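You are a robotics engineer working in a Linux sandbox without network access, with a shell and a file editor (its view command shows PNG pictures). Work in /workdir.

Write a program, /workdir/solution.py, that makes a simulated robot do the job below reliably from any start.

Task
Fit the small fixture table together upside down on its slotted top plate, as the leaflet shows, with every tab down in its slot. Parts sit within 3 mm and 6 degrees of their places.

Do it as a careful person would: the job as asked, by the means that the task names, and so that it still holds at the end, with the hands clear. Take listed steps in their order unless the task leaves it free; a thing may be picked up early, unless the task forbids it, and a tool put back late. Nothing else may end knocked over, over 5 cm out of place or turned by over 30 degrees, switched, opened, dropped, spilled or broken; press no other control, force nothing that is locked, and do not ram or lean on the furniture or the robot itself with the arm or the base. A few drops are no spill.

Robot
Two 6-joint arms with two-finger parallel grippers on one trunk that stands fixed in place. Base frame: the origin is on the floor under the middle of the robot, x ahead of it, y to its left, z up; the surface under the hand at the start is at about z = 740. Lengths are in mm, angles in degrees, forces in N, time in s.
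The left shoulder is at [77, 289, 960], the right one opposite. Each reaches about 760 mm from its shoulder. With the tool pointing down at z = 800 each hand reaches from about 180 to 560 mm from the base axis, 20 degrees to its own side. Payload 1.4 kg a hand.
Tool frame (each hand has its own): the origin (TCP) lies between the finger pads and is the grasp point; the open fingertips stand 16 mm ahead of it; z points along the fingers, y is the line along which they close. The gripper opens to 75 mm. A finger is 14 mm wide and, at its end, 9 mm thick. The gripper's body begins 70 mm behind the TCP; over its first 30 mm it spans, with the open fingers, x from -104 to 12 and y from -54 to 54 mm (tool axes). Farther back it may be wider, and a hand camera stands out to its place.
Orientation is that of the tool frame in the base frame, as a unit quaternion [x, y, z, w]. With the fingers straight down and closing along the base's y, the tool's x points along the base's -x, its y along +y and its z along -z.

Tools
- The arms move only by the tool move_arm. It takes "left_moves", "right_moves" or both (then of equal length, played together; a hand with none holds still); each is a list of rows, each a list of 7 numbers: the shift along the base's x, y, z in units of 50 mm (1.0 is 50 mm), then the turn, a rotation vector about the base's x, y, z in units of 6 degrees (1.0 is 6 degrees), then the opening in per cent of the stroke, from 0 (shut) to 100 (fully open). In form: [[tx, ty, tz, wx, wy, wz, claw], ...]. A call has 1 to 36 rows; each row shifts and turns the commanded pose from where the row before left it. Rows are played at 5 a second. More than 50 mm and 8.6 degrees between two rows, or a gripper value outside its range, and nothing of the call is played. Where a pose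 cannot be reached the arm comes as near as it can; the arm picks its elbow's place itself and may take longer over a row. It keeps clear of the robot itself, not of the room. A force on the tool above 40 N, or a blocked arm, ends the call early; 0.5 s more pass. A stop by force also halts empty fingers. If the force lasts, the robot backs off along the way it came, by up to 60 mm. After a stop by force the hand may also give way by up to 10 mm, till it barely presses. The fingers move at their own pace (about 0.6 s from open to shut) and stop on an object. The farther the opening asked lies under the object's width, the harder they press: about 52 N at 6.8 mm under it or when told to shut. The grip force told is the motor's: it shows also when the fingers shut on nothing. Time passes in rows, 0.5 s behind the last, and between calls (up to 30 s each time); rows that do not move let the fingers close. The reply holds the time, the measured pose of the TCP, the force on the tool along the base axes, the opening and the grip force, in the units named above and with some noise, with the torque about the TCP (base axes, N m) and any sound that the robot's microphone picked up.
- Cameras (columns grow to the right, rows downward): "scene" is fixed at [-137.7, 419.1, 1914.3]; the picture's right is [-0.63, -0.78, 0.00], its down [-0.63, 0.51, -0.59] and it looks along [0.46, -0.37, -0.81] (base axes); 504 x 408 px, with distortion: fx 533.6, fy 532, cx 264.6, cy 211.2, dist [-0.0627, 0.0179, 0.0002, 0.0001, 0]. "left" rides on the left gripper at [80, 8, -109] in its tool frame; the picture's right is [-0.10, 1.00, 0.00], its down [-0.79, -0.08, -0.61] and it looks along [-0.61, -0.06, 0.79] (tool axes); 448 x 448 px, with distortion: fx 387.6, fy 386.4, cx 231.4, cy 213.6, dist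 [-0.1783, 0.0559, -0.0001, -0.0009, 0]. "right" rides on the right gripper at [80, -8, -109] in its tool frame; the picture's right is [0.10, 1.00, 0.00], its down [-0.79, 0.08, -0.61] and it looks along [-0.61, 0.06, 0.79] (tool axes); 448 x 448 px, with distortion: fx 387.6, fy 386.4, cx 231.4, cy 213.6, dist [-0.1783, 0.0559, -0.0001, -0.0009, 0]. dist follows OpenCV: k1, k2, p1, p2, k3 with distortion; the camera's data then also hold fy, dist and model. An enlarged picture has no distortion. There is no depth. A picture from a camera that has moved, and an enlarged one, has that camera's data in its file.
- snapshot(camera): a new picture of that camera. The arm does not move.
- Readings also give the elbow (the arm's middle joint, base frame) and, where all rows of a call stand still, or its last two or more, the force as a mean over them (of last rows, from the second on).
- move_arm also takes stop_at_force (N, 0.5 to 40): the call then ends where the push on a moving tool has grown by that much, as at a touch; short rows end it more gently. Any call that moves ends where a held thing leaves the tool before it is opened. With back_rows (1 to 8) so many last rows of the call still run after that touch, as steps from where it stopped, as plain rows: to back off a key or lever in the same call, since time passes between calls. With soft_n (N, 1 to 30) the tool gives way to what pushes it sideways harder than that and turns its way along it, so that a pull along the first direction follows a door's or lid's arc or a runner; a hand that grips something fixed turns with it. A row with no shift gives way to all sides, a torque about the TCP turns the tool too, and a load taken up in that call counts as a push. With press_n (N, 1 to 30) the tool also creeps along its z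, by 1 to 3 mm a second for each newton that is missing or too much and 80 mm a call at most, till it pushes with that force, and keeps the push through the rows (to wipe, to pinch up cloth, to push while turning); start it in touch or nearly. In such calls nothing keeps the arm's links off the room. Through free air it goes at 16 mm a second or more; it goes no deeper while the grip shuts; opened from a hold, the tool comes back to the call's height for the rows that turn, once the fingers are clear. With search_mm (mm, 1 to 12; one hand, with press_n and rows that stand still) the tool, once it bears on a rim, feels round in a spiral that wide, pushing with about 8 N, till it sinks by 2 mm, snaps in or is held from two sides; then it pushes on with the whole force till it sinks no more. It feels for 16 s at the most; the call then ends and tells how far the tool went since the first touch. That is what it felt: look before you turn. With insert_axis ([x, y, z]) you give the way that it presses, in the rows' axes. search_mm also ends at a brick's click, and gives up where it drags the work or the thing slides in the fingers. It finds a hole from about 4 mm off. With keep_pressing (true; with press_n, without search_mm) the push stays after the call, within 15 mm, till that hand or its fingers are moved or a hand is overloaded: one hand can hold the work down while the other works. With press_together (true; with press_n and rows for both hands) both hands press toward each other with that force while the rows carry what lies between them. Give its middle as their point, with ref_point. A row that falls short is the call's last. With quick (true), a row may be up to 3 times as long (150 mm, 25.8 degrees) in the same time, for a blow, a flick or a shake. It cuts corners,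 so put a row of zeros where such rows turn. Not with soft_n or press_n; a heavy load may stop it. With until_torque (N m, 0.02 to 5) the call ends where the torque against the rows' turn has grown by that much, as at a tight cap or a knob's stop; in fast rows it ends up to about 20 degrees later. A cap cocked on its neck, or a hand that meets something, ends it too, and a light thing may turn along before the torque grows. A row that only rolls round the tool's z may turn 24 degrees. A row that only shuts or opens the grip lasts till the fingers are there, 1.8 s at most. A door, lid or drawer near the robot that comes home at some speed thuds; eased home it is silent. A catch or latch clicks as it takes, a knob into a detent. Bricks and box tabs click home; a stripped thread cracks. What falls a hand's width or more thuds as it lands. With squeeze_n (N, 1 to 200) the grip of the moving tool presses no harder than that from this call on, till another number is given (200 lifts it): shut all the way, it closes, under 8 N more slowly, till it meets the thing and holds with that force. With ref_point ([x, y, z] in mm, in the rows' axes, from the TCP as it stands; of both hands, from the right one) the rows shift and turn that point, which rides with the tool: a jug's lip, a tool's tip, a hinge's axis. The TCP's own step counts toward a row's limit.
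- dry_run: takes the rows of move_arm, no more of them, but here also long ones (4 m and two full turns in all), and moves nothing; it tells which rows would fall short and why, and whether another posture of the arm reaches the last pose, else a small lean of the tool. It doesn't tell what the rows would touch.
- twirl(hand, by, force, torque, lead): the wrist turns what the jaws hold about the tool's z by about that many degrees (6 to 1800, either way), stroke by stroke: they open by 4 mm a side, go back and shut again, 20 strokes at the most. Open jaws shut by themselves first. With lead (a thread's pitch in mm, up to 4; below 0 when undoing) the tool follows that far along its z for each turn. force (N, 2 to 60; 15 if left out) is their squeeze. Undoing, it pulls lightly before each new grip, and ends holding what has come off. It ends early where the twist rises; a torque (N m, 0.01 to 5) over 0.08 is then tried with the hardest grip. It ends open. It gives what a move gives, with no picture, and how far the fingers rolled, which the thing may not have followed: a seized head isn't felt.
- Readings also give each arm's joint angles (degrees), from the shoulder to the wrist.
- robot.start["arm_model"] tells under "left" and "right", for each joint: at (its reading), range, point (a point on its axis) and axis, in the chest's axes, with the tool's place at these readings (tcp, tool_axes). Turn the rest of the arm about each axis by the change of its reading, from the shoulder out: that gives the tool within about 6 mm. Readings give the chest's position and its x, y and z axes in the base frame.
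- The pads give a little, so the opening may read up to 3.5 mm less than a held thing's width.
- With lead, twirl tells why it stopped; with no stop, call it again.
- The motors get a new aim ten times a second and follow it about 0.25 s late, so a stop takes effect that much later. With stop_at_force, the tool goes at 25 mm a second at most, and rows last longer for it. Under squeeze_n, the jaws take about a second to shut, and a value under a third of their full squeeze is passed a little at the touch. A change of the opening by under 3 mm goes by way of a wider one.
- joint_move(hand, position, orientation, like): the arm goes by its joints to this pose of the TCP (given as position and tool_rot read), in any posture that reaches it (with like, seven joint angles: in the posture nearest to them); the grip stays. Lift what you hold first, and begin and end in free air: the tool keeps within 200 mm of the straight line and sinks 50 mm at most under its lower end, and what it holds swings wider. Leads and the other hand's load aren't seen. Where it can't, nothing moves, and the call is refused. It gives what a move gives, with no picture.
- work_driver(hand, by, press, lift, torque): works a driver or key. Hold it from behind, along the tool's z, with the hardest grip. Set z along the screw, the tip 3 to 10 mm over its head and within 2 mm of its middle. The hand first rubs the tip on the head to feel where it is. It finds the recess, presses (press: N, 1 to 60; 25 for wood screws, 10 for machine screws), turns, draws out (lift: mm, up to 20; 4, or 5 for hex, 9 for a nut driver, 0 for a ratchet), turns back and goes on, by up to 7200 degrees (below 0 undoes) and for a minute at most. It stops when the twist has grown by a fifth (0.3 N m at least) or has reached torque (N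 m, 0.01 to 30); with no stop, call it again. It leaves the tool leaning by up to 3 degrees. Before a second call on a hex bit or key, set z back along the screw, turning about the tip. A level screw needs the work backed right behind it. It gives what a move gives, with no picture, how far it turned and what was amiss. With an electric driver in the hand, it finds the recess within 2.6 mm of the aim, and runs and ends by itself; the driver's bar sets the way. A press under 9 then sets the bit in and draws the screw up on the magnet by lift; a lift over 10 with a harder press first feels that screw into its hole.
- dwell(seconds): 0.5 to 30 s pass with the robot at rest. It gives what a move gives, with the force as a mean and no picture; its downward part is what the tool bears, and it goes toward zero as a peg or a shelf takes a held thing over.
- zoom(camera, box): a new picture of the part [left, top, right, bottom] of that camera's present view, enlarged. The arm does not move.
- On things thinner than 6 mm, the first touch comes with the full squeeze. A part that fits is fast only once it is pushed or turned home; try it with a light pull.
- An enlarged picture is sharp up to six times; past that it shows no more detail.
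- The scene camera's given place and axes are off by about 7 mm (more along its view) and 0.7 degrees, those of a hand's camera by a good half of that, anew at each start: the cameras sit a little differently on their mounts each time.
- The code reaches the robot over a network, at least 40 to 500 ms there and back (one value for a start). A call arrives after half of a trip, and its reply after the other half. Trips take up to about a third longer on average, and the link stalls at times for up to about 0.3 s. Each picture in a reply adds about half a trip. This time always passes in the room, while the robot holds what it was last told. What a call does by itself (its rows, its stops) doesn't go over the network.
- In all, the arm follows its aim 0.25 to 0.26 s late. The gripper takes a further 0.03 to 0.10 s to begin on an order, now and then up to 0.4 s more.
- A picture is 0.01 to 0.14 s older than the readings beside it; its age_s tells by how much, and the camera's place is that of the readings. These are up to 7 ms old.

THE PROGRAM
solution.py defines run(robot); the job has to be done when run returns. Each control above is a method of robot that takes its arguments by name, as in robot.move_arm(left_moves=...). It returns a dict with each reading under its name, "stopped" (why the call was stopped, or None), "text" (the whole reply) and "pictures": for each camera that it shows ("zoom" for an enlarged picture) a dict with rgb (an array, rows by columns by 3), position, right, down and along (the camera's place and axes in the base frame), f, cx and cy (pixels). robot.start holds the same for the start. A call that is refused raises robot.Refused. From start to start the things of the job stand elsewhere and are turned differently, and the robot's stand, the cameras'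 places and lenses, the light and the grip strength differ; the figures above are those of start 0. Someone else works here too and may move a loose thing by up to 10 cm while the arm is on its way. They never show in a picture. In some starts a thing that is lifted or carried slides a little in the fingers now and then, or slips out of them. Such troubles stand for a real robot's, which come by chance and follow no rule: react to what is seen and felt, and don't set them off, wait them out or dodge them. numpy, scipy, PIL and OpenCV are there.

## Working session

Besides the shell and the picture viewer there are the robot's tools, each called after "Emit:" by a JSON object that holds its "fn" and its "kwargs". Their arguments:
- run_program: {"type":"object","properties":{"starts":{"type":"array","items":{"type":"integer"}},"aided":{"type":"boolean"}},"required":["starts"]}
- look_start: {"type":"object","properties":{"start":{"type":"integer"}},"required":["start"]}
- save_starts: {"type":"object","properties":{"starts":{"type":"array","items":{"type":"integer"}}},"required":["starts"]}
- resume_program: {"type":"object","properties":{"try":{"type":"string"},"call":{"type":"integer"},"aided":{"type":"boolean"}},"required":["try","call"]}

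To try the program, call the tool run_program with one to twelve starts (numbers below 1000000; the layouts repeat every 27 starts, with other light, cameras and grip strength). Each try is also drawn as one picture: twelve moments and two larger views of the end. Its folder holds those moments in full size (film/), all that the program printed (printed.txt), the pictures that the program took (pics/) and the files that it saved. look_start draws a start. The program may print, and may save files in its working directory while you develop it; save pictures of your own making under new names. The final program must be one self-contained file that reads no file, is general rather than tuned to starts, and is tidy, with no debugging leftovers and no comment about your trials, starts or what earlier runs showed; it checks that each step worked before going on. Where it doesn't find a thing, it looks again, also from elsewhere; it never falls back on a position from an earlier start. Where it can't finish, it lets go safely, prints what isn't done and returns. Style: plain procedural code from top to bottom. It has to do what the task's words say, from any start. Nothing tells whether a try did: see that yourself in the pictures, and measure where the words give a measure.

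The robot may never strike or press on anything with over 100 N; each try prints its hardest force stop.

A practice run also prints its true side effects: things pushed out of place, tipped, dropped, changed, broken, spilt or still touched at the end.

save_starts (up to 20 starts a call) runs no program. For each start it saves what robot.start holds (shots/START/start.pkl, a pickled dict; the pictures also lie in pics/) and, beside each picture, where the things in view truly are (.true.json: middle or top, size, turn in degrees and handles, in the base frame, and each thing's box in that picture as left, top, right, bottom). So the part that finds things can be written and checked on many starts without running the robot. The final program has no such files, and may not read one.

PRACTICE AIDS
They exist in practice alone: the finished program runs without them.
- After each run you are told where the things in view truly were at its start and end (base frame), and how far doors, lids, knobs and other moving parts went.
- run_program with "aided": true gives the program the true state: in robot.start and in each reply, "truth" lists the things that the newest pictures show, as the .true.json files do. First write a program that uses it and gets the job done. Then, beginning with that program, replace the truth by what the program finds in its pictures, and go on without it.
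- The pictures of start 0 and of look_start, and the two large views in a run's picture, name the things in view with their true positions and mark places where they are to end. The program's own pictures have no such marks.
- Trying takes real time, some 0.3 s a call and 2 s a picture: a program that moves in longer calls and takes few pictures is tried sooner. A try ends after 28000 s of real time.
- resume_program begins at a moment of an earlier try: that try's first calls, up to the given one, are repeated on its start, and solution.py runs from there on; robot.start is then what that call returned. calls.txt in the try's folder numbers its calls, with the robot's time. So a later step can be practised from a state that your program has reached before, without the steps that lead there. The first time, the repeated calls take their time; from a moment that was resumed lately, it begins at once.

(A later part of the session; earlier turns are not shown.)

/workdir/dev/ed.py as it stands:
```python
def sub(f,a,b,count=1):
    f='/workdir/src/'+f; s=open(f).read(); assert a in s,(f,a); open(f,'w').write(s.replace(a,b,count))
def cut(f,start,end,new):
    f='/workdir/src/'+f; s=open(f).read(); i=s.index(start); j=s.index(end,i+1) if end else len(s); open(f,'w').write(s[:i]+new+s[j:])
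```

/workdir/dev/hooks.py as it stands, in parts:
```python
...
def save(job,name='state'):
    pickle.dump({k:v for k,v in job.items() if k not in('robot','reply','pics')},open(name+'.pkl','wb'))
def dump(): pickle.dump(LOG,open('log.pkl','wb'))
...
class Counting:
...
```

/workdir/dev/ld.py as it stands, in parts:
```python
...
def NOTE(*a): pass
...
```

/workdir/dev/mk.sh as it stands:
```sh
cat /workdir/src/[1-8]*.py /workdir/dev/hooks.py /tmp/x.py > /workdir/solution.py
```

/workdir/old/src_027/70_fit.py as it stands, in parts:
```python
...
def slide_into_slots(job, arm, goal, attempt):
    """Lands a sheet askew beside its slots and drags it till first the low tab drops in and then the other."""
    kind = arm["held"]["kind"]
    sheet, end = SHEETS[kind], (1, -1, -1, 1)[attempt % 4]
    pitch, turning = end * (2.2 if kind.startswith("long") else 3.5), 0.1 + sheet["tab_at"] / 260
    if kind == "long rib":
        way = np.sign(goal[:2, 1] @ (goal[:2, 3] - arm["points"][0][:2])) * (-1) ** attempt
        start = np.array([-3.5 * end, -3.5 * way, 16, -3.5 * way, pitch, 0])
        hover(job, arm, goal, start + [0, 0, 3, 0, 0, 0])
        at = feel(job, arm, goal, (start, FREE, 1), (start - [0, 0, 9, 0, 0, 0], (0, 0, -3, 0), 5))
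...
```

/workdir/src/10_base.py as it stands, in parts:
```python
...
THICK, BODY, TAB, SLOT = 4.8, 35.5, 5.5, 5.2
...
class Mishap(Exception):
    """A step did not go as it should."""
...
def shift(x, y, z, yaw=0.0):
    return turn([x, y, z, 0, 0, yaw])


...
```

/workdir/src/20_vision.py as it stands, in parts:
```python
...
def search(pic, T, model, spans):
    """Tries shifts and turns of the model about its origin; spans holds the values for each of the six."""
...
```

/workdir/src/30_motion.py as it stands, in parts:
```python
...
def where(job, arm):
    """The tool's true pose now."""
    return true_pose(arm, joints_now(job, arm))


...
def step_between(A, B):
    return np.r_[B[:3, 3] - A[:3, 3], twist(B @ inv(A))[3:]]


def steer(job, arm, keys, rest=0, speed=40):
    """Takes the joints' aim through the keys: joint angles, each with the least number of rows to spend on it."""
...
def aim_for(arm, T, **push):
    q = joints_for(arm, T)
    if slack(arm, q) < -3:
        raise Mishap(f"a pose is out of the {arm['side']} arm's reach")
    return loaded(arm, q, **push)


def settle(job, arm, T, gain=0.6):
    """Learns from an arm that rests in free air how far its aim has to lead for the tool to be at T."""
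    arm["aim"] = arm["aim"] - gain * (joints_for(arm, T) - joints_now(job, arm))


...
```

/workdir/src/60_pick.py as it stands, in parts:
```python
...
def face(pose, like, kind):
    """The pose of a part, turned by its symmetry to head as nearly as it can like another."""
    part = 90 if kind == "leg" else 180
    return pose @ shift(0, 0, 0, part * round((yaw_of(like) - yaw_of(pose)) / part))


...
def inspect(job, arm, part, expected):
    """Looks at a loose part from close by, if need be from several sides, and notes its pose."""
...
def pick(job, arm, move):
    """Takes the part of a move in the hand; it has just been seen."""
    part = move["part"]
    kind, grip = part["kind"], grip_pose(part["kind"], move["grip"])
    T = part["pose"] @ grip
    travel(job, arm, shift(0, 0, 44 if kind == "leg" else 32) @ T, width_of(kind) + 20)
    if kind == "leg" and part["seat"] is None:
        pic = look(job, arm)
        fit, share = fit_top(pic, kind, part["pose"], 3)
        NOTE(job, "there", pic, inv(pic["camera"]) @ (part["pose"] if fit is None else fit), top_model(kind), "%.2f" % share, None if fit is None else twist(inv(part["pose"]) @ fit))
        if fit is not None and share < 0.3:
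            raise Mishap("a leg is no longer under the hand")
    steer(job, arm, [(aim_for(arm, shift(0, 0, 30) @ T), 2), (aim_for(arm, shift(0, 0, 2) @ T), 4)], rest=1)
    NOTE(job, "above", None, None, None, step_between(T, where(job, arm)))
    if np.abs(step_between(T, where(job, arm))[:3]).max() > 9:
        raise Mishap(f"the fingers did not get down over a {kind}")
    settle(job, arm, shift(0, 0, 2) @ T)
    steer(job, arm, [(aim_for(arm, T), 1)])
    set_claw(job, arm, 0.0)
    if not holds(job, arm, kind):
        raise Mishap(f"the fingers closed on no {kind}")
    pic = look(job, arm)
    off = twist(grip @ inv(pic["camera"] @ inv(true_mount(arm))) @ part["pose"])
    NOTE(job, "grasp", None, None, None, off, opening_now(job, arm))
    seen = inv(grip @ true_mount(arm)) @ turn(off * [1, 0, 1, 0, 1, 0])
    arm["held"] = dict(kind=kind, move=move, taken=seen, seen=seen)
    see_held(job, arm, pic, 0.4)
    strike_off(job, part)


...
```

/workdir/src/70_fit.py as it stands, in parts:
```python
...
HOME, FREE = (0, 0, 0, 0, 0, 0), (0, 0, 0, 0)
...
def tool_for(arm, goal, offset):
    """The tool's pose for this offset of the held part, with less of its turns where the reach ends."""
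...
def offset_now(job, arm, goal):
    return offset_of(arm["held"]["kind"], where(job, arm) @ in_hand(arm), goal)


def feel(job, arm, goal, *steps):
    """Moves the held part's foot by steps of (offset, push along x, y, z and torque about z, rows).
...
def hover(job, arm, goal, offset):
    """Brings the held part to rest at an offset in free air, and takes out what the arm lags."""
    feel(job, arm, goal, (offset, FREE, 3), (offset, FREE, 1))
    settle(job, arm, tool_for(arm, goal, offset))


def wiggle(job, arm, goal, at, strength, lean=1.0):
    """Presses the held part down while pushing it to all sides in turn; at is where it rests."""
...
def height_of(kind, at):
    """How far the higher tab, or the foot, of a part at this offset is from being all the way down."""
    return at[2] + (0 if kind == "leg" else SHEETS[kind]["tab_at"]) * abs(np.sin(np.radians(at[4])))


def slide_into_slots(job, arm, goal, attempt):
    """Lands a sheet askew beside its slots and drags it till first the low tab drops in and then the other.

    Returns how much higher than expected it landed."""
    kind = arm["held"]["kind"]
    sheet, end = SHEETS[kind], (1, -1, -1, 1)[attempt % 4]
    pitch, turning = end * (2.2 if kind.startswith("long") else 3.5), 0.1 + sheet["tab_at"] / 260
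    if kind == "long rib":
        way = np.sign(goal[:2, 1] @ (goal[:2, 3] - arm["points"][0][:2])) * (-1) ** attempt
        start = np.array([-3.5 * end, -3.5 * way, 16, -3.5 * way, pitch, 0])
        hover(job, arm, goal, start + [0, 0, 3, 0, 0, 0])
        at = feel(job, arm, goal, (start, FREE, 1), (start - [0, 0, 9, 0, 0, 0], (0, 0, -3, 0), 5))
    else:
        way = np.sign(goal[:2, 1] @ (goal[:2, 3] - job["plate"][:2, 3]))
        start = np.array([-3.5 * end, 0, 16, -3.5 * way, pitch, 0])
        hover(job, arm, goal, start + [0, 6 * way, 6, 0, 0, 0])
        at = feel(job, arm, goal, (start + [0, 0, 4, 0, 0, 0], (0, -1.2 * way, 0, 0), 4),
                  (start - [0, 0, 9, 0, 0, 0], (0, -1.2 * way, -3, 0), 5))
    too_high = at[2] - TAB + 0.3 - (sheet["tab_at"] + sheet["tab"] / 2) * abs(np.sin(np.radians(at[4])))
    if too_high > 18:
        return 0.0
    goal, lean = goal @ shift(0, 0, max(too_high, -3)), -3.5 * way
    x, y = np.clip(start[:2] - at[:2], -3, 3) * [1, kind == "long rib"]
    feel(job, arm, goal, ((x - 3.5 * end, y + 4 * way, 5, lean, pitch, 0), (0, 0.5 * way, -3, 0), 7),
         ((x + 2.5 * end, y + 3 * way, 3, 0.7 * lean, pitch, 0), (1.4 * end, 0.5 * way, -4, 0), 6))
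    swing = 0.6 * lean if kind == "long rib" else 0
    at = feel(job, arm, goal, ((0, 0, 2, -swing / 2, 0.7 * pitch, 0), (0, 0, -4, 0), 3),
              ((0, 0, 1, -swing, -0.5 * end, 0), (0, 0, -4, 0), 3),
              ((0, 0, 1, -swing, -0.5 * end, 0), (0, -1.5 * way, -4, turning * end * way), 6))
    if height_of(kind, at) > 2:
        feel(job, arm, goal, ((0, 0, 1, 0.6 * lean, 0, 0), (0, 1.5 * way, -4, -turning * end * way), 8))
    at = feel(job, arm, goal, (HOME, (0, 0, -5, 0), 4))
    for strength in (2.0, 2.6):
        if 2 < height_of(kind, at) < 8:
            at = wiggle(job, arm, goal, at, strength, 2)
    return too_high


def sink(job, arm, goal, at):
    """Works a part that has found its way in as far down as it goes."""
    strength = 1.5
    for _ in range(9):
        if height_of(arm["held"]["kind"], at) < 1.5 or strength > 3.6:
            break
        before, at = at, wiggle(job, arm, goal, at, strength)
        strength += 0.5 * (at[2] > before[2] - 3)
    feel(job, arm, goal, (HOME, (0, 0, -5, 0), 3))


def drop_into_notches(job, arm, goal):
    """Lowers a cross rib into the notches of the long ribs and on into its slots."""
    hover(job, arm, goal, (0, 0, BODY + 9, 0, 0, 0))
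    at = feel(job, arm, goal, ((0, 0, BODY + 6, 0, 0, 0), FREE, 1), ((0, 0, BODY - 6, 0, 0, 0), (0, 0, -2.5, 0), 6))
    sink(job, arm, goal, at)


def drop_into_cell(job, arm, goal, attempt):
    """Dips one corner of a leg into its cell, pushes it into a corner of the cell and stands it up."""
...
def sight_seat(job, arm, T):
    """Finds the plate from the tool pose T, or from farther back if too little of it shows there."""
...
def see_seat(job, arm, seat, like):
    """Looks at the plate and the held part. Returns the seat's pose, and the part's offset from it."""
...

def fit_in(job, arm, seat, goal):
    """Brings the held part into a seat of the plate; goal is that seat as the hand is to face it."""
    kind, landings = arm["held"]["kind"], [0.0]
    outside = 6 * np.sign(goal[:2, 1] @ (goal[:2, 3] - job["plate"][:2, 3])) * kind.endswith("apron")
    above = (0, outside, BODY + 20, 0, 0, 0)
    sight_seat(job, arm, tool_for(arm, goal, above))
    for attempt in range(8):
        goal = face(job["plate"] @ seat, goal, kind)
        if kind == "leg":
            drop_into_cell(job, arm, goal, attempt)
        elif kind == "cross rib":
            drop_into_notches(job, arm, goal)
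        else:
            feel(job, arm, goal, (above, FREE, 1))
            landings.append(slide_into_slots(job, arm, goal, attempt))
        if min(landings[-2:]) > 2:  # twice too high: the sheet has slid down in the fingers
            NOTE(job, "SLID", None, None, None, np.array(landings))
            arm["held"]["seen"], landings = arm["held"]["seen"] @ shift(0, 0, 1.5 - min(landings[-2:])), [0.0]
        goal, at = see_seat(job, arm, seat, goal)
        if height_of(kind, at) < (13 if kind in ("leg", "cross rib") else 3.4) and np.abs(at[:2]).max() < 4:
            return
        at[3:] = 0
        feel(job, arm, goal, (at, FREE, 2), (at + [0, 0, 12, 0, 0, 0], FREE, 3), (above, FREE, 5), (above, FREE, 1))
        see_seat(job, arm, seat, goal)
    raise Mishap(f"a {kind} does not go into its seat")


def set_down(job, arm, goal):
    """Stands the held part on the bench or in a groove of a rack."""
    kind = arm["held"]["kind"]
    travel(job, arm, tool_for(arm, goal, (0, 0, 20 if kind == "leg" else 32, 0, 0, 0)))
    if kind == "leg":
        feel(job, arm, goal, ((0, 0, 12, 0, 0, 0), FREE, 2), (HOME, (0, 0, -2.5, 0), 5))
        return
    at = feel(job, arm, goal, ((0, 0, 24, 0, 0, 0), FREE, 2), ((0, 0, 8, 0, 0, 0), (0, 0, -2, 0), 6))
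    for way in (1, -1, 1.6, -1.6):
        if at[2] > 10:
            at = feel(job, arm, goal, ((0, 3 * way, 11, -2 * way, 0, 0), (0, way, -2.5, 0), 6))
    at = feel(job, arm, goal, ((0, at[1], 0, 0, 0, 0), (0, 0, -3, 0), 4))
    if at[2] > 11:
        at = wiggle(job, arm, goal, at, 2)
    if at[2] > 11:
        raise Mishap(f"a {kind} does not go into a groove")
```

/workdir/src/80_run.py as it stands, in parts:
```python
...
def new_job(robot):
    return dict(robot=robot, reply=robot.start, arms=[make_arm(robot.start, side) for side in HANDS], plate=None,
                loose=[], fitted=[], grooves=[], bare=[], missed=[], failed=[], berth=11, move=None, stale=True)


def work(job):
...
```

Emit:
{"fn": "run_program", "kwargs": {"starts": [22,7,8,6,12,13]}}

```text
start 22: the program ran to its end; ended at 1368 s after 612 calls; force stops 0; side effects: none; picture: runs/030_start22/film.png
truly, at the start (base frame, mm): long rib middle [504.0, 357.0, 767.0], turned 0.0 degrees; long rib middle [504.0, 311.0, 767.0], turned 0.0 degrees; cross rib middle [544.0, -75.0, 767.0], turned 0.0 degrees; cross rib middle [544.0, -115.0, 767.0], turned 0.0 degrees; cross rib middle [544.0, -155.0, 767.0], turned 0.0 degrees; cross rib middle [544.0, -195.0, 767.0], turned 0.0 degrees; long apron middle [504.0, 449.0, 767.0], turned 0.0 degrees; long apron middle [504.0, 403.0, 767.0], turned 0.0 degrees; short apron middle [544.0, -235.0, 767.0], turned 0.0 degrees; short apron middle [544.0, -275.0, 767.0], turned 0.0 degrees; square leg middle [614.0, -13.0, 785.0], turned -76.0 degrees; square leg middle [354.0, -194.0, 785.0], turned 26.0 degrees; square leg middle [439.0, -332.0, 785.0], turned 141.0 degrees; square leg middle [321.0, 17.0, 785.0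], turned -70.0 degrees; drive roll middle [409.0, -525.0, 746.0], turned -90.0 degrees; slotted top plate middle [489.0, 110.0, 743.0], turned -90.0 degrees
truly, at the end (base frame, mm): long rib middle [455.0, 112.0, 761.0], turned -92.0 degrees; long rib middle [532.0, 108.0, 761.0], turned -92.0 degrees; cross rib middle [497.0, 189.0, 761.0], turned -2.0 degrees; cross rib middle [494.0, 136.0, 761.0], turned -2.0 degrees; cross rib middle [492.0, 84.0, 761.0], turned -2.0 degrees; cross rib middle [490.0, 32.0, 761.0], turned -2.0 degrees; long apron middle [569.0, 107.0, 761.0], turned -92.0 degrees; long apron middle [417.0, 113.0, 761.0], turned -92.0 degrees; short apron middle [498.0, 226.0, 761.0], turned -2.0 degrees; short apron middle [489.0, -6.0, 761.0], turned -2.0 degrees; square leg middle [546.0, 10.0, 791.0], turned -92.0 degrees; square leg middle [440.0, 209.0, 791.0], turned 88.0 degrees; square leg middle [431.0, 15.0, 791.0], turned 178.0 degrees; square leg middle [554.0, 205.0, 791.0], turned -2.0 degrees; drive roll middle [409.0, -525.0, 746.0], turned -90.0 degrees; drive roll middle [409.0, -605.0, 746.0], turned -90.0 degrees
786 s: a long apron does not go into its seat
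The table is put together.

start 7: the program ran to its end; ended at 905 s after 425 calls; force stops 0; side effects: none; picture: runs/030_start7/film.png
truly, at the start (base frame, mm): long rib middle [504.0, 257.0, 767.0], turned 0.0 degrees; long rib middle [504.0, 211.0, 767.0], turned 0.0 degrees; cross rib middle [544.0, -175.0, 767.0], turned 0.0 degrees; cross rib middle [544.0, -215.0, 767.0], turned 0.0 degrees; cross rib middle [544.0, -255.0, 767.0], turned 0.0 degrees; cross rib middle [544.0, -295.0, 767.0], turned 0.0 degrees; long apron middle [504.0, 349.0, 767.0], turned 0.0 degrees; long apron middle [504.0, 303.0, 767.0], turned 0.0 degrees; short apron middle [544.0, -335.0, 767.0], turned 0.0 degrees; short apron middle [544.0, -375.0, 767.0], turned 0.0 degrees; square leg middle [612.0, -55.0, 785.0], turned -148.0 degrees; square leg middle [400.0, -402.0, 785.0], turned 91.0 degrees; square leg middle [412.0, -296.0, 785.0], turned -82.0 degrees; square leg middle [383.0, -237.0, 785.0], turned 76.0 degrees; slotted top plate middle [489.0, 10.0, 743.0], turned -90.0 degrees; drive roll middle [409.0, -625.0, 746.0], turned -90.0 degrees
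truly, at the end (base frame, mm): long rib middle [528.0, 10.0, 761.0], turned -90.0 degrees; long rib middle [450.0, 10.0, 761.0], turned -90.0 degrees; cross rib middle [489.0, 89.0, 761.0], turned 0.0 degrees; cross rib middle [489.0, 36.0, 761.0], turned 0.0 degrees; cross rib middle [489.0, -68.0, 761.0], turned 0.0 degrees; cross rib middle [489.0, -16.0, 761.0], turned 0.0 degrees; long apron middle [565.0, 10.0, 761.0], turned -90.0 degrees; long apron middle [413.0, 10.0, 761.0], turned -90.0 degrees; short apron middle [489.0, -106.0, 761.0], turned 0.0 degrees; short apron middle [489.0, 126.0, 761.0], turned 0.0 degrees; square leg middle [546.0, -88.0, 791.0], turned -180.0 degrees; square leg middle [431.0, 107.0, 791.0], turned -180.0 degrees; square leg middle [431.0, -88.0, 791.0], turned -90.0 degrees; square leg middle [547.0, 107.0, 791.0], turned 90.0 degrees; drive roll middle [409.0, -625.0, 746.0], turned -90.0 degrees; drive roll middle [409.0, -705.0, 746.0], turned -90.0 degrees
The table is put together.

start 8: the program ran to its end; ended at 978 s after 435 calls; force stops 0; side effects: none; picture: runs/030_start8/film.png
truly, at the start (base frame, mm): long rib middle [454.0, 407.0, 767.0], turned 0.0 degrees; long rib middle [454.0, 361.0, 767.0], turned 0.0 degrees; cross rib middle [494.0, -25.0, 767.0], turned 0.0 degrees; cross rib middle [494.0, -65.0, 767.0], turned 0.0 degrees; cross rib middle [494.0, -105.0, 767.0], turned 0.0 degrees; cross rib middle [494.0, -145.0, 767.0], turned 0.0 degrees; long apron middle [454.0, 499.0, 767.0], turned 0.0 degrees; long apron middle [454.0, 453.0, 767.0], turned 0.0 degrees; short apron middle [494.0, -185.0, 767.0], turned 0.0 degrees; short apron middle [494.0, -225.0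, 767.0], turned 0.0 degrees; square leg middle [364.0, -245.0, 785.0], turned -39.0 degrees; square leg middle [455.0, -329.0, 785.0], turned 15.0 degrees; square leg middle [361.0, -96.0, 785.0], turned 85.0 degrees; square leg middle [288.0, 52.0, 785.0], turned 33.0 degrees; drive roll middle [359.0, -475.0, 746.0], turned -90.0 degrees; slotted top plate middle [439.0, 160.0, 743.0], turned -90.0 degrees
truly, at the end (base frame, mm): long rib middle [478.0, 160.0, 761.0], turned -90.0 degrees; long rib middle [400.0, 160.0, 761.0], turned -90.0 degrees; cross rib middle [439.0, 239.0, 761.0], turned 0.0 degrees; cross rib middle [439.0, 186.0, 761.0], turned 0.0 degrees; cross rib middle [439.0, 134.0, 761.0], turned 0.0 degrees; cross rib middle [439.0, 82.0, 761.0], turned 0.0 degrees; long apron middle [515.0, 160.0, 761.0], turned -90.0 degrees; long apron middle [363.0, 160.0, 761.0], turned -90.0 degrees; short apron middle [439.0, 44.0, 761.0], turned 0.0 degrees; short apron middle [439.0, 276.0, 761.0], turned 0.0 degrees; square leg middle [496.0, 63.0, 791.0], turned -90.0 degrees; square leg middle [381.0, 62.0, 791.0], turned 90.0 degrees; square leg middle [496.0, 257.0, 791.0], turned 180.0 degrees; square leg middle [382.0, 257.0, 791.0], turned 90.0 degrees; drive roll middle [359.0, -475.0, 746.0], turned -90.0 degrees; drive roll middle [359.0, -555.0, 746.0], turned -90.0 degrees
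The table is put together.

start 6: the program ran to its end; ended at 1000 s after 483 calls; force stops 0; side effects: none; picture: runs/030_start6/film.png
truly, at the start (base frame, mm): long rib middle [454.0, 357.0, 767.0], turned 0.0 degrees; long rib middle [454.0, 311.0, 767.0], turned 0.0 degrees; cross rib middle [494.0, -75.0, 767.0], turned 0.0 degrees; cross rib middle [494.0, -115.0, 767.0], turned 0.0 degrees; cross rib middle [494.0, -155.0, 767.0], turned 0.0 degrees; cross rib middle [494.0, -195.0, 767.0], turned 0.0 degrees; long apron middle [454.0, 449.0, 767.0], turned 0.0 degrees; long apron middle [454.0, 403.0, 767.0], turned 0.0 degrees; short apron middle [494.0, -235.0, 767.0], turned 0.0 degrees; short apron middle [494.0, -275.0, 767.0], turned 0.0 degrees; square leg middle [390.0, -341.0, 785.0], turned 38.0 degrees; square leg middle [305.0, -330.0, 785.0], turned -169.0 degrees; drive roll middle [359.0, -525.0, 746.0], turned -90.0 degrees; pressure arm middle [446.0, -550.0, 754.0], turned -86.0 degrees; drive roll middle [359.0, -605.0, 746.0], turned -90.0 degrees; pressure arm middle [520.0, -550.0, 754.0], turned -97.0 degrees
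truly, at the end (base frame, mm): long rib middle [478.0, 110.0, 761.0], turned -90.0 degrees; long rib middle [401.0, 110.0, 761.0], turned -90.0 degrees; cross rib middle [440.0, 189.0, 761.0], turned 0.0 degrees; cross rib middle [440.0, 136.0, 761.0], turned 0.0 degrees; cross rib middle [440.0, 84.0, 761.0], turned 0.0 degrees; cross rib middle [439.0, 32.0, 761.0], turned 0.0 degrees; long apron middle [516.0, 110.0, 761.0], turned -90.0 degrees; long apron middle [363.0, 110.0, 761.0], turned -90.0 degrees; short apron middle [440.0, 226.0, 761.0], turned 0.0 degrees; short apron middle [439.0, -6.0, 761.0], turned 0.0 degrees; square leg middle [497.0, 207.0, 791.0], turned 180.0 degrees; square leg middle [382.0, 12.0, 791.0], turned 90.0 degrees; square leg middle [383.0, 207.0, 791.0], turned -1.0 degrees; square leg middle [497.0, 12.0, 791.0], turned -180.0 degrees; drive roll middle [359.0, -525.0, 746.0], turned -90.0 degrees; drive roll middle [359.0, -605.0, 746.0], turned -90.0 degrees
642 s: the fingers did not get down over a short apron
The table is put together.

start 12: the program ran to its end; ended at 894 s after 414 calls; force stops 0; side effects: none; picture: runs/030_start12/film.png
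truly, at the start (base frame, mm): long rib middle [454.0, 307.0, 767.0], turned 0.0 degrees; long rib middle [454.0, 261.0, 767.0], turned 0.0 degrees; cross rib middle [494.0, -125.0, 767.0], turned 0.0 degrees; cross rib middle [494.0, -165.0, 767.0], turned 0.0 degrees; cross rib middle [494.0, -205.0, 767.0], turned 0.0 degrees; cross rib middle [494.0, -245.0, 767.0], turned 0.0 degrees; long apron middle [454.0, 399.0, 767.0], turned 0.0 degrees; long apron middle [454.0, 353.0, 767.0], turned 0.0 degrees; short apron middle [494.0, -285.0, 767.0], turned 0.0 degrees; short apron middle [494.0, -325.0, 767.0], turned 0.0 degrees; square leg middle [600.0, 16.0, 785.0], turned 60.0 degrees; square leg middle [351.0, -346.0, 785.0], turned 0.0 degrees; drive roll middle [359.0, -575.0, 746.0], turned -90.0 degrees; pressure arm middle [446.0, -600.0, 754.0], turned -86.0 degrees; slotted top plate middle [439.0, 60.0, 743.0], turned -90.0 degrees; drive roll middle [359.0, -655.0, 746.0], turned -90.0 degrees
truly, at the end (base frame, mm): long rib middle [478.0, 60.0, 761.0], turned -90.0 degrees; long rib middle [401.0, 60.0, 761.0], turned -90.0 degrees; cross rib middle [439.0, 34.0, 761.0], turned 0.0 degrees; cross rib middle [439.0, -19.0, 761.0], turned 0.0 degrees; cross rib middle [439.0, 86.0, 761.0], turned 0.0 degrees; cross rib middle [439.0, 138.0, 761.0], turned 0.0 degrees; long apron middle [515.0, 60.0, 761.0], turned -90.0 degrees; long apron middle [363.0, 60.0, 761.0], turned -90.0 degrees; short apron middle [439.0, 176.0, 761.0], turned 0.0 degrees; short apron middle [439.0, -56.0, 761.0], turned 0.0 degrees; square leg middle [382.0, 157.0, 791.0], turned -180.0 degrees; square leg middle [381.0, -38.0, 791.0], turned 90.0 degrees;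 square leg middle [496.0, 157.0, 791.0], turned 90.0 degrees; square leg middle [496.0, -38.0, 791.0], turned 0.0 degrees; drive roll middle [359.0, -575.0, 746.0], turned -90.0 degrees; drive roll middle [359.0, -655.0, 746.0], turned -90.0 degrees
The table is put together.

start 13: the program ran to its end; ended at 1003 s after 467 calls; force stops 0; side effects: none; picture: runs/030_start13/film.png
truly, at the start (base frame, mm): long rib middle [454.0, 407.0, 767.0], turned 0.0 degrees; long rib middle [454.0, 361.0, 767.0], turned 0.0 degrees; cross rib middle [494.0, -25.0, 767.0], turned 0.0 degrees; cross rib middle [494.0, -65.0, 767.0], turned 0.0 degrees; cross rib middle [494.0, -105.0, 767.0], turned 0.0 degrees; cross rib middle [494.0, -145.0, 767.0], turned 0.0 degrees; long apron middle [454.0, 499.0, 767.0], turned 0.0 degrees; long apron middle [454.0, 453.0, 767.0], turned 0.0 degrees; short apron middle [494.0, -185.0, 767.0], turned 0.0 degrees; short apron middle [494.0, -225.0, 767.0], turned 0.0 degrees; square leg middle [347.0, -67.0, 785.0], turned -82.0 degrees; square leg middle [370.0, -186.0, 785.0], turned -151.0 degrees; square leg middle [366.0, -5.0, 785.0], turned -179.0 degrees; square leg middle [277.0, 107.0, 785.0], turned 83.0 degrees; drive roll middle [359.0, -475.0, 746.0], turned -90.0 degrees; drive roll middle [359.0, -555.0, 746.0], turned -90.0 degrees
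truly, at the end (base frame, mm): long rib middle [478.0, 160.0, 761.0], turned -90.0 degrees; long rib middle [400.0, 160.0, 761.0], turned -90.0 degrees; cross rib middle [439.0, 238.0, 761.0], turned 0.0 degrees; cross rib middle [439.0, 186.0, 761.0], turned 0.0 degrees; cross rib middle [439.0, 134.0, 761.0], turned 0.0 degrees; cross rib middle [439.0, 82.0, 761.0], turned 0.0 degrees; long apron middle [515.0, 160.0, 761.0], turned -90.0 degrees; long apron middle [363.0, 160.0, 761.0], turned -90.0 degrees; short apron middle [439.0, 276.0, 761.0], turned 0.0 degrees; short apron middle [439.0, 44.0, 761.0], turned 0.0 degrees; square leg middle [497.0, 257.0, 791.0], turned 0.0 degrees; square leg middle [381.0, 62.0, 791.0], turned -90.0 degrees; square leg middle [382.0, 257.0, 791.0], turned 180.0 degrees; square leg middle [497.0, 62.0, 791.0], turned 90.0 degrees; drive roll middle [359.0, -475.0, 746.0], turned -90.0 degrees; drive roll middle [359.0, -555.0, 746.0], turned -90.0 degrees
The table is put together.
```

```bash
cd /workdir
cat > dev/summ.py <<'E'
import re,glob,sys,numpy as np
T={'long rib':52.45,'long apron':52.45,'short apron':24.05,'cross rib':57.35,'leg':0}
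full=len(sys.argv)>2
for f in sorted(glob.glob(sys.argv[1]+'/log.txt')):
    moves=[];chk=[]
    for l in open(f):
        if 'MOVE' in l:
            m=re.search(r'MOVE\s+(.*?) (left|right) \((\d+), ([\d.]+)\)',l); moves.append(dict(k=m[1],tag=m[2][0].upper()+m[3]+'o'*(m[4]!='0.0')+'*'*('seat' not in l or 'onward' in l),z=[],t=l.split()[0],x=[]))
        elif 'SEEN' in l:
            v=np.array(re.findall(r'\[([^\]]*)\]',l)[0].split(),float); moves[-1]['z'].append(v[2]+T[moves[-1]['k']]*abs(np.sin(np.radians(v[4]))))
        elif 'MISHAP' in l and moves: moves[-1]['x'].append('!'+('slip' if 'left the tool' in l else l.split('MISHAP')[1].strip()))
        elif 'SLID' in l: moves[-1]['x'].append('SLID')
        elif 'CHECK' in l: chk.append(l.split()[-1])
    out=[]
    for m in moves:
        z=m['z'][::2]
        if len(z)>1 or m['x'] or full: out.append('%s %s@%s %s %s'%(m['k'],m['tag'],m['t'],','.join('%.1f'%a for a in z),' '.join(m['x'])))
    print(f.split('/')[1],len(moves),'moves; check',','.join(chk),*['\n    '+o for o in out])
E
python3 dev/summ.py 'runs/030*'; python3 dev/summ.py 'runs/029*' | grep -v "to be seen\|not where"
```

```text
030_start12 15 moves; check 1,0
030_start13 19 moves; check 1,0
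030_start22 16 moves; check 2,0 
    cross rib L42@282.1 2.8,18.4,18.4,19.1,1.4  
    long apron L42o@585.5 6.4,2.9,-2.1,-1.5,-3.1,-4.2,-5.0,-3.0 SLID !a long apron does not go into its seat 
    leg L28@1226.6 35.8,-0.7 
030_start6 16 moves; check 0 
    cross rib L42@214.8 19.1,19.3,19.7,1.9  
    short apron L28@622.9  !the fingers did not get down over a short apron
030_start7 16 moves; check 1,0 
    short apron R48@535.5 0.6,-2.1 
030_start8 17 moves; check 1,0
029_start10 15 moves; check 0 
    long apron L20@494.0 4.7,10.1,10.8,3.4,3.2 SLID
029_start22 15 moves; check  
    short apron L12@564.3 4.0,2.5  
029_start3 19 moves; check 1,0 
    long rib L20@190.8  !slip 
    cross rib L12@293.1 19.3,1.0  
    leg R20*@371.4  !slip
029_start7 17 moves; check  
029_start8 21 moves; check  
029_start9 24 moves; check 0 
    long apron L42o@623.4 1.3,0.5  
    leg R42@1287.6  !slip 
    leg R42@1333.0  !slip 
    leg L42@1462.5 36.2,36.4,-0.3 
```

```bash
cd /workdir; sed -n '/585.5 MOVE/,/MISHAP/p' runs/030_start22/log.txt | cut -c1-120 | head -60; sed -n '/622.9 MOVE/,/MISHAP/p' runs/030_start6/log.txt | cut -c1-140
```

```text
 585.5 MOVE  long apron left (42, 52.45) [501.5 401.6] [566.7 102.7] seat 
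 601.3 inspect #66 long apron 1.00 [ 2.  -2.   0.   0.   0.  -0.9] [-0.3 -0.1  0.3 -0.   0.   0.1]
 607.5 above  [ 0.6 -0.8  3.   0.2  0.  -0.1]
 609.6 grasp  [-0.7 -1.1  0.5 -0.1  0.  -0.2] 4.5
 609.6 held #67 0.58 90 [-0.  -1.1 -0.   0.   0.  -0.6]
 616.6 held #68 0.54 83 [ 0.   0.1  0.  -0.   0.  -0.5]
 616.6 plate #68 0.92 246 [-1.4 -1.1  1.1 -0.2 -0.1  0. ] [0.1 0.3 0.2]
 618.0   feel  [ 0.   6.  55.5  0.   0.   0. ] -> [-0.9  6.5 55.4 -0.1  0.  -0.1]
 619.7   feel  [-3.5  6.  22.  -3.5  2.2  0. ] -> [-2.7  8.2 26.5 -2.1  1.3  0.2]
 622.3   feel  [-3.5  0.   7.  -3.5  2.2  0. ] -> [-1.5 -2.8 11.5 -3.7  1.5 -0.1]
 625.7   feel  [ 0.5  3.   3.  -2.4  2.2  0. ] -> [ 2.7 -2.4  4.9 -3.4  0.8 -0.3]
 629.0   feel  [ 0.   0.   1.   0.  -0.5  0. ] -> [ 0.3 -3.6  0.2 -0.8 -1.   0. ]
 630.6   feel  [0. 0. 0. 0. 0. 0.] -> [ 0.7 -2.9 -0.3 -0.4 -0.8 -0.2]
 630.6 plate #69 0.73 156 [-0.9 -2.6 -0.9 -0.   0.1  0. ] [0.1 0.5 0.1]
 630.6 held #69 0.58 89 [-0.  -0.1  0.  -0.   0.   0. ]
 630.6   SEEN  [-2.1 -1.4  5.6 -0.3 -0.9 -0.2]
 634.1   feel  [ 0.   6.  55.5  0.   0.   0. ] -> [ 1.2  5.7 58.8  0.4 -0.7 -0.2]
 634.1 plate #70 0.91 216 [-0.4  1.7  0.2 -0.1  0.1 -0.1] [0.3 0.5 0.4]
 634.1 held #70 0.43 66 [-0.   0.7 -0.   0.   0.   0.7]
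 634.1   SEEN  [ 2.6  6.7 57.   0.4 -0.7 -0.1]
 635.6   feel  [ 0.   6.  55.5  0.   0.   0. ] -> [ 2.3  5.8 58.9  0.3 -0.7 -0. ]
 637.2   feel  [ 3.5  6.  22.  -3.5 -2.2  0. ] -> [ 3.4  4.8 23.8 -2.1 -1.3 -0.2]
 640.1   feel  [ 3.5  0.   7.  -3.5 -2.2  0. ] -> [ 2.4 -1.  15.8 -3.7 -2.   0.1]
 643.6   feel  [-1.4  3.   3.  -2.4 -2.2  0. ] -> [-3.2 -0.1 -4.3 -3.3 -1.7  0.1]
 646.8   feel  [0.  0.  1.  0.  0.5 0. ] -> [ 0.7 -3.  -2.6 -0.4 -0.6 -0.3]
 648.4   feel  [0. 0. 0. 0. 0. 0.] -> [ 0.1 -1.9 -3.2 -0.4 -0.6 -0.2]
 648.4 SLID  [0.  4.5 8.3]
 648.4 plate #71 0.68 146 [ 0.1 -4.5 -0.7 -0.   0.2  0.1] [0.1 0.5 0.1]
 648.4 held #71 0.51 78 [ 0.  -0.3  0.  -0.   0.   0.1]
 648.4   SEEN  [-4.6 -1.5  2.3 -0.4 -0.7 -0.3]
 651.8   feel  [ 0.   6.  55.5  0.   0.   0. ] -> [ 1.9  6.9 56.9  0.2 -0.6 -0.1]
 651.8 plate #72 0.91 215 [-0.1  4.  -0.1 -0.2  0.1 -0.1] [0.2 0.4 0.3]
 651.8 held #72 0.45 70 [-0.   0.3  0.  -0.   0.1  0.9]
 651.8   SEEN  [ 5.8  7.9 55.6  0.  -0.5  0.1]
 653.3   feel  [ 0.   6.  55.5  0.   0.   0. ] -> [ 4.1  7.7 57.8 -0.  -0.5  0.1]
 655.1   feel  [ 3.5  6.  22.  -3.5 -2.2  0. ] -> [ 5.9  5.9 18.7 -2.7 -1.4  0. ]
 657.7   feel  [ 3.5  0.   7.  -3.5 -2.2  0. ] -> [ 2.4 -2.   5.9 -3.6 -1.9 -0.3]
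 661.3   feel  [-1.4  3.   3.  -2.4 -2.2  0. ] -> [-0.5  5.2  6.  -2.1 -2.2  0.1]
 664.6   feel  [0.  0.  1.  0.  0.5 0. ] -> [ 3.7 -0.7  6.1  0.1 -1.3 -0.6]
 666.9   feel  [ 0.   0.   1.  -2.1  0.   0. ] -> [ 1.5  7.3  6.8 -1.2 -1.5  0.4]
 668.5   feel  [0. 0. 0. 0. 0. 0.] -> [ 3.2  5.7  5.3  0.9 -1.7  0.2]
 672.5   feel  [0. 0. 0. 0. 0. 0.] -> [-0.8  8.5 -0.8  2.1 -0.8 -0.6]
 672.5 plate? #73 0.73 138 [ 3.2 -0.2 -1.1  0.2  0.1 -0.3] [1.  2.  0.4]
 672.5 plate? #73 0.72 136 [-2.5 -5.9 -1.3  0.3  0.  -0.9] [1.3 2.6 0.5]
 672.5 held #73 0.47 72 [ 0.  -0.4  0.  -0.   0.1  0.2]
 672.5   SEEN  [-0.9  9.6 -2.9  2.1 -0.9 -0.6]
 676.4   feel  [ 0.   6.  55.5  0.   0.   0. ] -> [ 0.6  6.3 51.2 -0.2 -0.9 -0. ]
 676.4 plate #74 0.91 223 [ 0.6  0.3  0.5 -0.1  0.1 -0.1] [0.3 0.5 0.4]
 676.4 held #74 0.46 71 [-0.   0.2  0.  -0.   0.1  0.7]
 676.4   SEEN  [ 0.6  6.6 50.  -0.2 -1.   0.1]
 677.9   feel  [ 0.   6.  55.5  0.   0.   0. ] -> [ 0.7  6.  53.7 -0.1 -1.  -0. ]
 679.5   feel  [-3.5  6.  22.  -3.5  2.2  0. ] -> [-3.9  8.1 25.2 -2.1  0.9  0.3]
 682.2   feel  [-3.5  0.   7.  -3.5  2.2  0. ] -> [-5.1 -4.3  5.8 -4.4  2.6 -0.2]
 685.6   feel  [ 4.1  3.   3.  -2.4  2.2  0. ] -> [ 0.7 -2.1  5.6 -3.7  1.2  0.1]
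 688.9   feel  [ 0.   0.   1.   0.  -0.5  0. ] -> [-0.8 -2.8  0.3 -0.7 -0.6  0. ]
 690.4   feel  [0. 0. 0. 0. 0. 0.] -> [-0.9 -2.1 -0.1 -0.6 -0.5 -0.1]
 690.4 plate #75 0.69 142 [-0.3 -4.4 -0.9 -0.   0.1  0.1] [0.1 0.5 0.1]
 690.4 held #75 0.68 105 [ 0.  -0.1  0.  -0.   0.1  0.2]
 690.4   SEEN  [-5.6 -1.3 -2.  -0.6 -0.5 -0.2]
 694.0   feel  [ 0.   6.  55.5  0.   0.   0. ] -> [ 0.3  5.  53.2 -0.  -0.4 -0.1]
 622.9 MOVE  short apron left (28, 0.0) [493.6 -58.9] [432.7 242.2] seat 
 636.6 inspect #76 short apron 1.00 [-3. -0.  0.  0.  0.  0.] [-0.   0.8 -0.  -0.   0.   0.1]
 641.7 above  [ 2.  -2.6 14.5 -0.8 -0.7  0.2]
 641.7 MISHAP  the fingers did not get down over a short apron
```

```bash
cd /workdir; sed -n '/282.1 MOVE/,/MOVE/p' runs/030_start22/log.txt | cut -c1-110 | grep -v held | head -48; sed -n '/214.8 MOVE/,/MOVE/p' runs/030_start6/log.txt | cut -c1-110 | grep -v held | head -24
```

```text
 282.1 MOVE  cross rib left (42, 0.0) [538.6 -79.6] [487.4 185. ] seat 
 297.5 inspect #43 cross rib 0.99 [-1.  2.  0.  0.  0.  0.] [ 0.2 -0.1  0.2 -0.   0.   0. ]
 303.4 above  [-1.2  1.4  0.8  0.2 -0.   0. ]
 305.5 grasp  [-0.7 -0.9 -0.1 -0.4  0.  -0.2] 4.3
 312.1 plate #45 0.83 82 [-0.7  2.5 -0.1  0.1  0.2  0.4] [0.3 0.1 0.2]
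 314.1   feel  [ 0.   0.  44.5  0.   0.   0. ] -> [ 1.3 -0.5 44.2 -0.  -0.3 -0. ]
 316.4   feel  [ 0.   0.  29.5  0.   0.   0. ] -> [-3.8 -0.6 24.6  0.3  0.7 -0.4]
 320.4   feel  [0.  0.  9.6 0.  0.  0. ] -> [-2.6 -0.6  6.3 -0.1  0.5 -0.8]
 324.6   feel  [0. 0. 0. 0. 0. 0.] -> [-2.2 -0.   1.8  0.3  0.1 -0.9]
 328.6   feel  [0. 0. 0. 0. 0. 0.] -> [-2.4  0.2  1.6  0.3  0.5 -1. ]
 332.8   feel  [0. 0. 0. 0. 0. 0.] -> [-2.8 -0.8  1.2  0.4  0.8 -1.1]
 336.8   feel  [0. 0. 0. 0. 0. 0.] -> [-2.5 -0.1  1.6  0.3  0.6 -1. ]
 340.8   feel  [0. 0. 0. 0. 0. 0.] -> [-2.8 -0.4  1.2  0.2  0.8 -1. ]
 344.9   feel  [0. 0. 0. 0. 0. 0.] -> [-3.6 -1.9  1.   0.6  0.7 -1.3]
 346.3   feel  [0. 0. 0. 0. 0. 0.] -> [-2.6 -0.3  1.6  0.4  0.8 -1.1]
 346.3 plate #46 0.67 75 [ 1.9 -2.4 -1.4  0.1  0.2 -0. ] [0.4 0.3 0.1]
 346.3   SEEN  [-4.1  2.   2.2  0.5  0.6 -1. ]
 349.8   feel  [ 0.   0.  55.5  0.   0.   0. ] -> [-3.8  0.9 47.9  0.4  0.9 -0.6]
 349.8 plate #47 0.83 104 [-1.9  1.   0.4  0.1 -0.1 -0. ] [0.2 0.1 0.1]
 349.8   SEEN  [-0.9 -0.2 45.8  0.5  1.1 -0.5]
 351.8   feel  [ 0.   0.  44.5  0.   0.   0. ] -> [-0.8 -0.1 44.4  0.2  0.4 -0.4]
 354.0   feel  [ 0.   0.  29.5  0.   0.   0. ] -> [-3.3  3.1 22.6  0.2  0.9  0.1]
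 357.9   feel  [0.  0.  7.6 0.  0.  0. ] -> [-2.1  2.7 17.   0.8 -0.1  0.3]
 361.8   feel  [0. 0. 2. 0. 0. 0.] -> [-2.   2.8 16.6  1.  -0.2  0.3]
 365.7   feel  [0.  0.  1.6 0.  0.  0. ] -> [-2.1  2.6 16.6  0.9 -0.3  0.2]
 369.6   feel  [0.  0.  1.6 0.  0.  0. ] -> [-0.   2.4 16.   0.8 -0.7 -0.2]
 373.7   feel  [0. 0. 1. 0. 0. 0.] -> [ 0.2  2.6 15.6  1.1 -0.9 -0.2]
 377.6   feel  [0.  0.  0.6 0.  0.  0. ] -> [ 0.4  2.5 15.3  1.1 -0.7 -0.3]
 379.0   feel  [0. 0. 0. 0. 0. 0.] -> [ 0.4  2.1 15.5  1.1 -0.8 -0.3]
 379.0 plate #48 0.76 82 [ 2.9  0.5 -2.1  0.3  0.4 -0.8] [0.3 0.1 0.1]
 379.0   SEEN  [-1.7  1.4 17.2  1.  -1.2  0.5]
 382.5   feel  [ 0.   0.  55.5  0.   0.   0. ] -> [-3.1  2.4 47.   0.6  0.6  0.2]
 382.5 plate #49 0.82 102 [ 0.2  0.3  0.4  0.   0.1 -0.1] [0.2 0.1 0.1]
 382.5   SEEN  [-2.8  1.8 44.   0.9  1.   0.2]
 384.5   feel  [ 0.   0.  44.5  0.   0.   0. ] -> [ 0.9 -0.8 44.1  0.2 -0.2 -0. ]
 386.7   feel  [ 0.   0.  29.5  0.   0.   0. ] -> [-4.3  0.6 24.4  0.2  0.7 -0. ]
 390.5   feel  [0.  0.  9.4 0.  0.  0. ] -> [-2.   1.6 17.3  0.  -0.2  0.1]
 394.5   feel  [0.  0.  2.3 0.  0.  0. ] -> [-1.7  1.4 16.3  0.8 -0.8  0.1]
 398.6   feel  [0.  0.  1.3 0.  0.  0. ] -> [-1.4  1.3 15.9  0.9 -0.6  0.1]
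 402.7   feel  [0.  0.  0.9 0.  0.  0. ] -> [-0.7  1.  15.7  0.7 -0.7 -0.2]
 406.7   feel  [0.  0.  0.7 0.  0.  0. ] -> [-0.8  1.3 15.3  0.6 -0.8 -0.5]
 411.0   feel  [0.  0.  0.3 0.  0.  0. ] -> [-0.3  1.3 15.4  0.7 -0.8 -0.5]
 412.4   feel  [0. 0. 0. 0. 0. 0.] -> [-0.3  1.  15.5  0.8 -0.8 -0.4]
 412.4 plate #50 0.75 82 [ 2.1 -0.4 -1.8  0.3  0.4 -0.6] [0.3 0.1 0.1]
 412.4   SEEN  [-1.6  1.1 17.2  0.6 -1.2  0.1]
 415.9   feel  [ 0.   0.  55.5  0.   0.   0. ] -> [-3.7  2.4 46.2  0.3  0.7 -0.1]
 415.9 plate #51 0.85 104 [-0.2 -0.5  0.7  0.1 -0.  -0.1] [0.2 0.1 0.1]
 415.9   SEEN  [-2.8  2.8 43.5  0.5  1.2  0.1]
 214.8 MOVE  cross rib left (42, 0.0) [499.2 -99.4] [435.3 152.1] seat 
 221.9 inspect #38 cross rib 1.00 [-2.  1.  0.  0.  0.  0.] [-0.2  0.1  0.3 -0.  -0.  -0. ]
 227.4 above  [-0.4 -0.4  3.   0.2 -0.  -0.2]
 229.3 grasp  [-0.3 -0.7  1.8 -0.3 -0.1  0.1] 4.4
 236.0 plate #40 0.98 87 [ 0.2  0.5  0.7 -0.1 -0.   0. ] [0.3 0.2 0.2]
 237.8   feel  [ 0.   0.  44.5  0.   0.   0. ] -> [-0.7  1.1 43.2  0.3  0.2  0.2]
 240.0   feel  [ 0.   0.  29.5  0.   0.   0. ] -> [-3.8  1.9 25.   0.4  0.9 -0.1]
 243.9   feel  [ 0.  0. 10.  0.  0.  0.] -> [-1.6  2.8 17.9  0.6 -0.2  0.2]
 248.0   feel  [0.  0.  2.9 0.  0.  0. ] -> [-1.6  2.7 16.9  0.9 -0.4  0. ]
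 251.8   feel  [0.  0.  1.9 0.  0.  0. ] -> [-1.6  2.9 16.6  1.4 -0.4  0.1]
 255.7   feel  [0.  0.  1.6 0.  0.  0. ] -> [-1.4  2.9 16.6  1.3 -0.5  0. ]
 259.6   feel  [0.  0.  1.6 0.  0.  0. ] -> [-1.4  2.3 16.   1.3 -0.7  0.2]
 263.5   feel  [0. 0. 1. 0. 0. 0.] -> [-1.4  2.3 15.6  1.4 -0.7 -0. ]
 264.8   feel  [0. 0. 0. 0. 0. 0.] -> [-1.2  1.9 15.7  1.3 -0.8 -0.1]
 264.8 plate #41 0.89 81 [ 0.5 -0.1 -1.9 -0.2  0.3 -0.1] [0.3 0.2 0.1]
 264.8   SEEN  [-1.5  1.9 18.1  1.5 -1.  -0. ]
 268.0   feel  [ 0.   0.  55.5  0.   0.   0. ] -> [-1.7  2.6 49.2  0.6  0.3 -0. ]
 268.0 plate #42 0.90 95 [ 0.1 -0.4  1.5 -0.1 -0.1  0. ] [0.3 0.1 0.1]
 268.0   SEEN  [-1.4  2.9 45.6  0.5  0.8 -0.1]
 269.8   feel  [ 0.   0.  44.5  0.   0.   0. ] -> [ 0.3  0.9 44.   0.   0.   0.1]
 271.9   feel  [ 0.   0.  29.5  0.   0.   0. ] -> [-3.8  1.3 24.   0.5  0.8 -0.1]
 275.9   feel  [0. 0. 9. 0. 0. 0.] -> [-1.7  3.3 16.5  1.  -0.3  0.1]
 279.9   feel  [0.  0.  1.5 0.  0.  0. ] -> [-1.5  3.6 15.5  1.5 -0.4  0. ]
 283.9   feel  [0.  0.  0.5 0.  0.  0. ] -> [-1.4  3.3 15.2  1.1 -0.7 -0.1]
```

```bash
cd /workdir; python3 - <<'E'
exec(open('dev/ed.py').read())
sub('70_fit.py','''    """Lands a sheet askew beside its slots and drags it till first the low tab drops in and then the other.

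    Returns how much higher than expected it landed."""''','''    """Lands a sheet askew beside its slots and drags it till first the low tab drops in and then the other."""''')
cut('70_fit.py','    too_high = at[2]','    x, y = np.clip','''    if at[2] > 26:
        return
    lean = -3.5 * way
''')
sub('70_fit.py','''    return too_high
''','')
cut('70_fit.py','def sink(','def drop_into_notches','''def is_caught(job, arm, goal):
    """Whether a sheet that rests on the plate withstands a tug to and fro, as it does with its tabs in the slots."""
    x, y, z = offset_now(job, arm, goal)[:3]
    ends = [feel(job, arm, goal, ((x + 8 * way, y, z - 2, 0, 0, 0), (2.4 * way, 0, -2, 0), 6))[0] for way in (1, -1)]
    feel(job, arm, goal, ((x, y, z - 2, 0, 0, 0), (0, 0, -3, 0), 3))
    NOTE(job, "  TUG", None, None, None, "%.1f" % (ends[0] - ends[1]), "z %.1f" % z)
    return ends[0] - ends[1] < 8


def scrape(job, arm, goal, at, strength):
    """Drags a part that rests on an edge lightly across to one side and the other, till it drops."""
    height, first = at[2], -1 if at[1] > 0 else 1
    for way in (first, -first):
        at = feel(job, arm, goal, ((0, 2 * way, height - 2, 0, 0, 0), (0, strength * way, -1.5, 0), 7))
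        if at[2] < height - 2.5:
            break
    return at


def sink(job, arm, goal, at):
    """Works a part that has found its way in as far down as it goes."""
    kind, strength = arm["held"]["kind"], 1.5
    for _ in range(9):
        if height_of(kind, at) < strength or strength > 3.6:
            break
        before, at = at, wiggle(job, arm, goal, at, strength)
        if at[2] > before[2] - 3:
            strength += 0.5
        if kind == "cross rib" and abs(at[2] - BODY / 2) < 3.5:
            at = scrape(job, arm, goal, at, strength)
    feel(job, arm, goal, (HOME, (0, 0, -5, 0), 3))


''')
cut('70_fit.py','def fit_in(','def set_down(','''def may_let_go(job, arm, goal, at, attempt):
    """Whether the held part, seen at this offset, is so far in its seat that it stands by itself."""
    kind = arm["held"]["kind"]
    height = height_of(kind, at)
    if kind in ("leg", "cross rib"):
        return height < 13 and np.abs(at[:2]).max() < 9
    if abs(at[0]) > 8 or abs(at[1]) > 4.5 or height - at[2] > 1.5 + attempt / 3:
        return False
    return height < 2.3 or height < 18 and is_caught(job, arm, goal)  # it may have slid in the fingers


def fit_in(job, arm, seat, goal):
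    """Brings the held part into a seat of the plate; goal is that seat as the hand is to face it."""
    kind = arm["held"]["kind"]
    outside = 6 * np.sign(goal[:2, 1] @ (goal[:2, 3] - job["plate"][:2, 3])) * kind.endswith("apron")
    above = (0, outside, BODY + 20, 0, 0, 0)
    sight_seat(job, arm, tool_for(arm, goal, above))
    for attempt in range(8):
        goal = face(job["plate"] @ seat, goal, kind)
        if kind == "leg":
            drop_into_cell(job, arm, goal, attempt)
        elif kind == "cross rib":
            drop_into_notches(job, arm, goal)
        else:
            feel(job, arm, goal, (above, FREE, 1))
            slide_into_slots(job, arm, goal, attempt)
        goal, at = see_seat(job, arm, seat, goal)
        if may_let_go(job, arm, goal, at, attempt):
            return
        at = offset_now(job, arm, goal) * [1, 1, 1, 0, 0, 0]
        feel(job, arm, goal, (at, FREE, 2), (at + [0, 0, 12, 0, 0, 0], FREE, 3), (above, FREE, 5), (above, FREE, 1))
        see_seat(job, arm, seat, goal)
    raise Mishap(f"a {kind} does not go into its seat")


''')
cut('60_pick.py','''    steer(job, arm, [(aim_for(arm, shift(0, 0, 30) @ T), 2)''','''    steer(job, arm, [(aim_for(arm, T), 1)])''','''    steer(job, arm, [(aim_for(arm, shift(0, 0, 30) @ T), 2), (aim_for(arm, shift(0, 0, 2) @ T), 4)], rest=1)
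    NOTE(job, "above", None, None, None, step_between(T, where(job, arm)))
    if np.abs(step_between(T, where(job, arm))[:3]).max() > 6:
        settle(job, arm, shift(0, 0, 2) @ T)
        steer(job, arm, [(aim_for(arm, shift(0, 0, 2) @ T), 2)], rest=2)
        NOTE(job, "above2", None, None, None, step_between(T, where(job, arm)))
    if np.abs(step_between(T, where(job, arm))[:3]).max() > 9:
        raise Mishap(f"the fingers did not get down over a {kind}")
    settle(job, arm, shift(0, 0, 2) @ T)
''')
E
cat > /tmp/x.py <<'E'
_slide=slide_into_slots; _may=may_let_go
def slide_into_slots(job,arm,goal,attempt):
    if attempt: return _slide(job,arm,goal,attempt-1)
    kind=arm['held']['kind']; way=np.sign(goal[:2, 1] @ (goal[:2, 3] - job["plate"][:2, 3]))
    x=np.random.choice([-16,16])*1.0; y=(3.5*way if kind=='long rib' else 0); push=0 if kind=='long rib' else -1.2*way
    if kind!='long rib': x=x*0.4; y=3*way; push=0
    hover(job,arm,goal,(x,6*way,22,0,0,0)); feel(job,arm,goal,((x,y,3,0,0,0),(0,push,-4,0),6)); feel(job,arm,goal,((x,y,0,0,0,0),(0,0,-5,0),3))
def may_let_go(job,arm,goal,at,attempt):
    kind=arm['held']['kind']
    if kind in('leg','cross rib'): return _may(job,arm,goal,at,attempt)
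    if attempt==0: is_caught(job,arm,goal); return False
    if height_of(kind,at)<2.3: is_caught(job,arm,goal)
    return _may(job,arm,goal,at,attempt)
KINDS=KINDS[:4]
def run(robot):
    job=new_job(Counting(robot))
    try: work(job)
    finally:
        save(job); dump()
E
sh dev/mk.sh; python3 -c "import solution"
```

```text
(no output)
```

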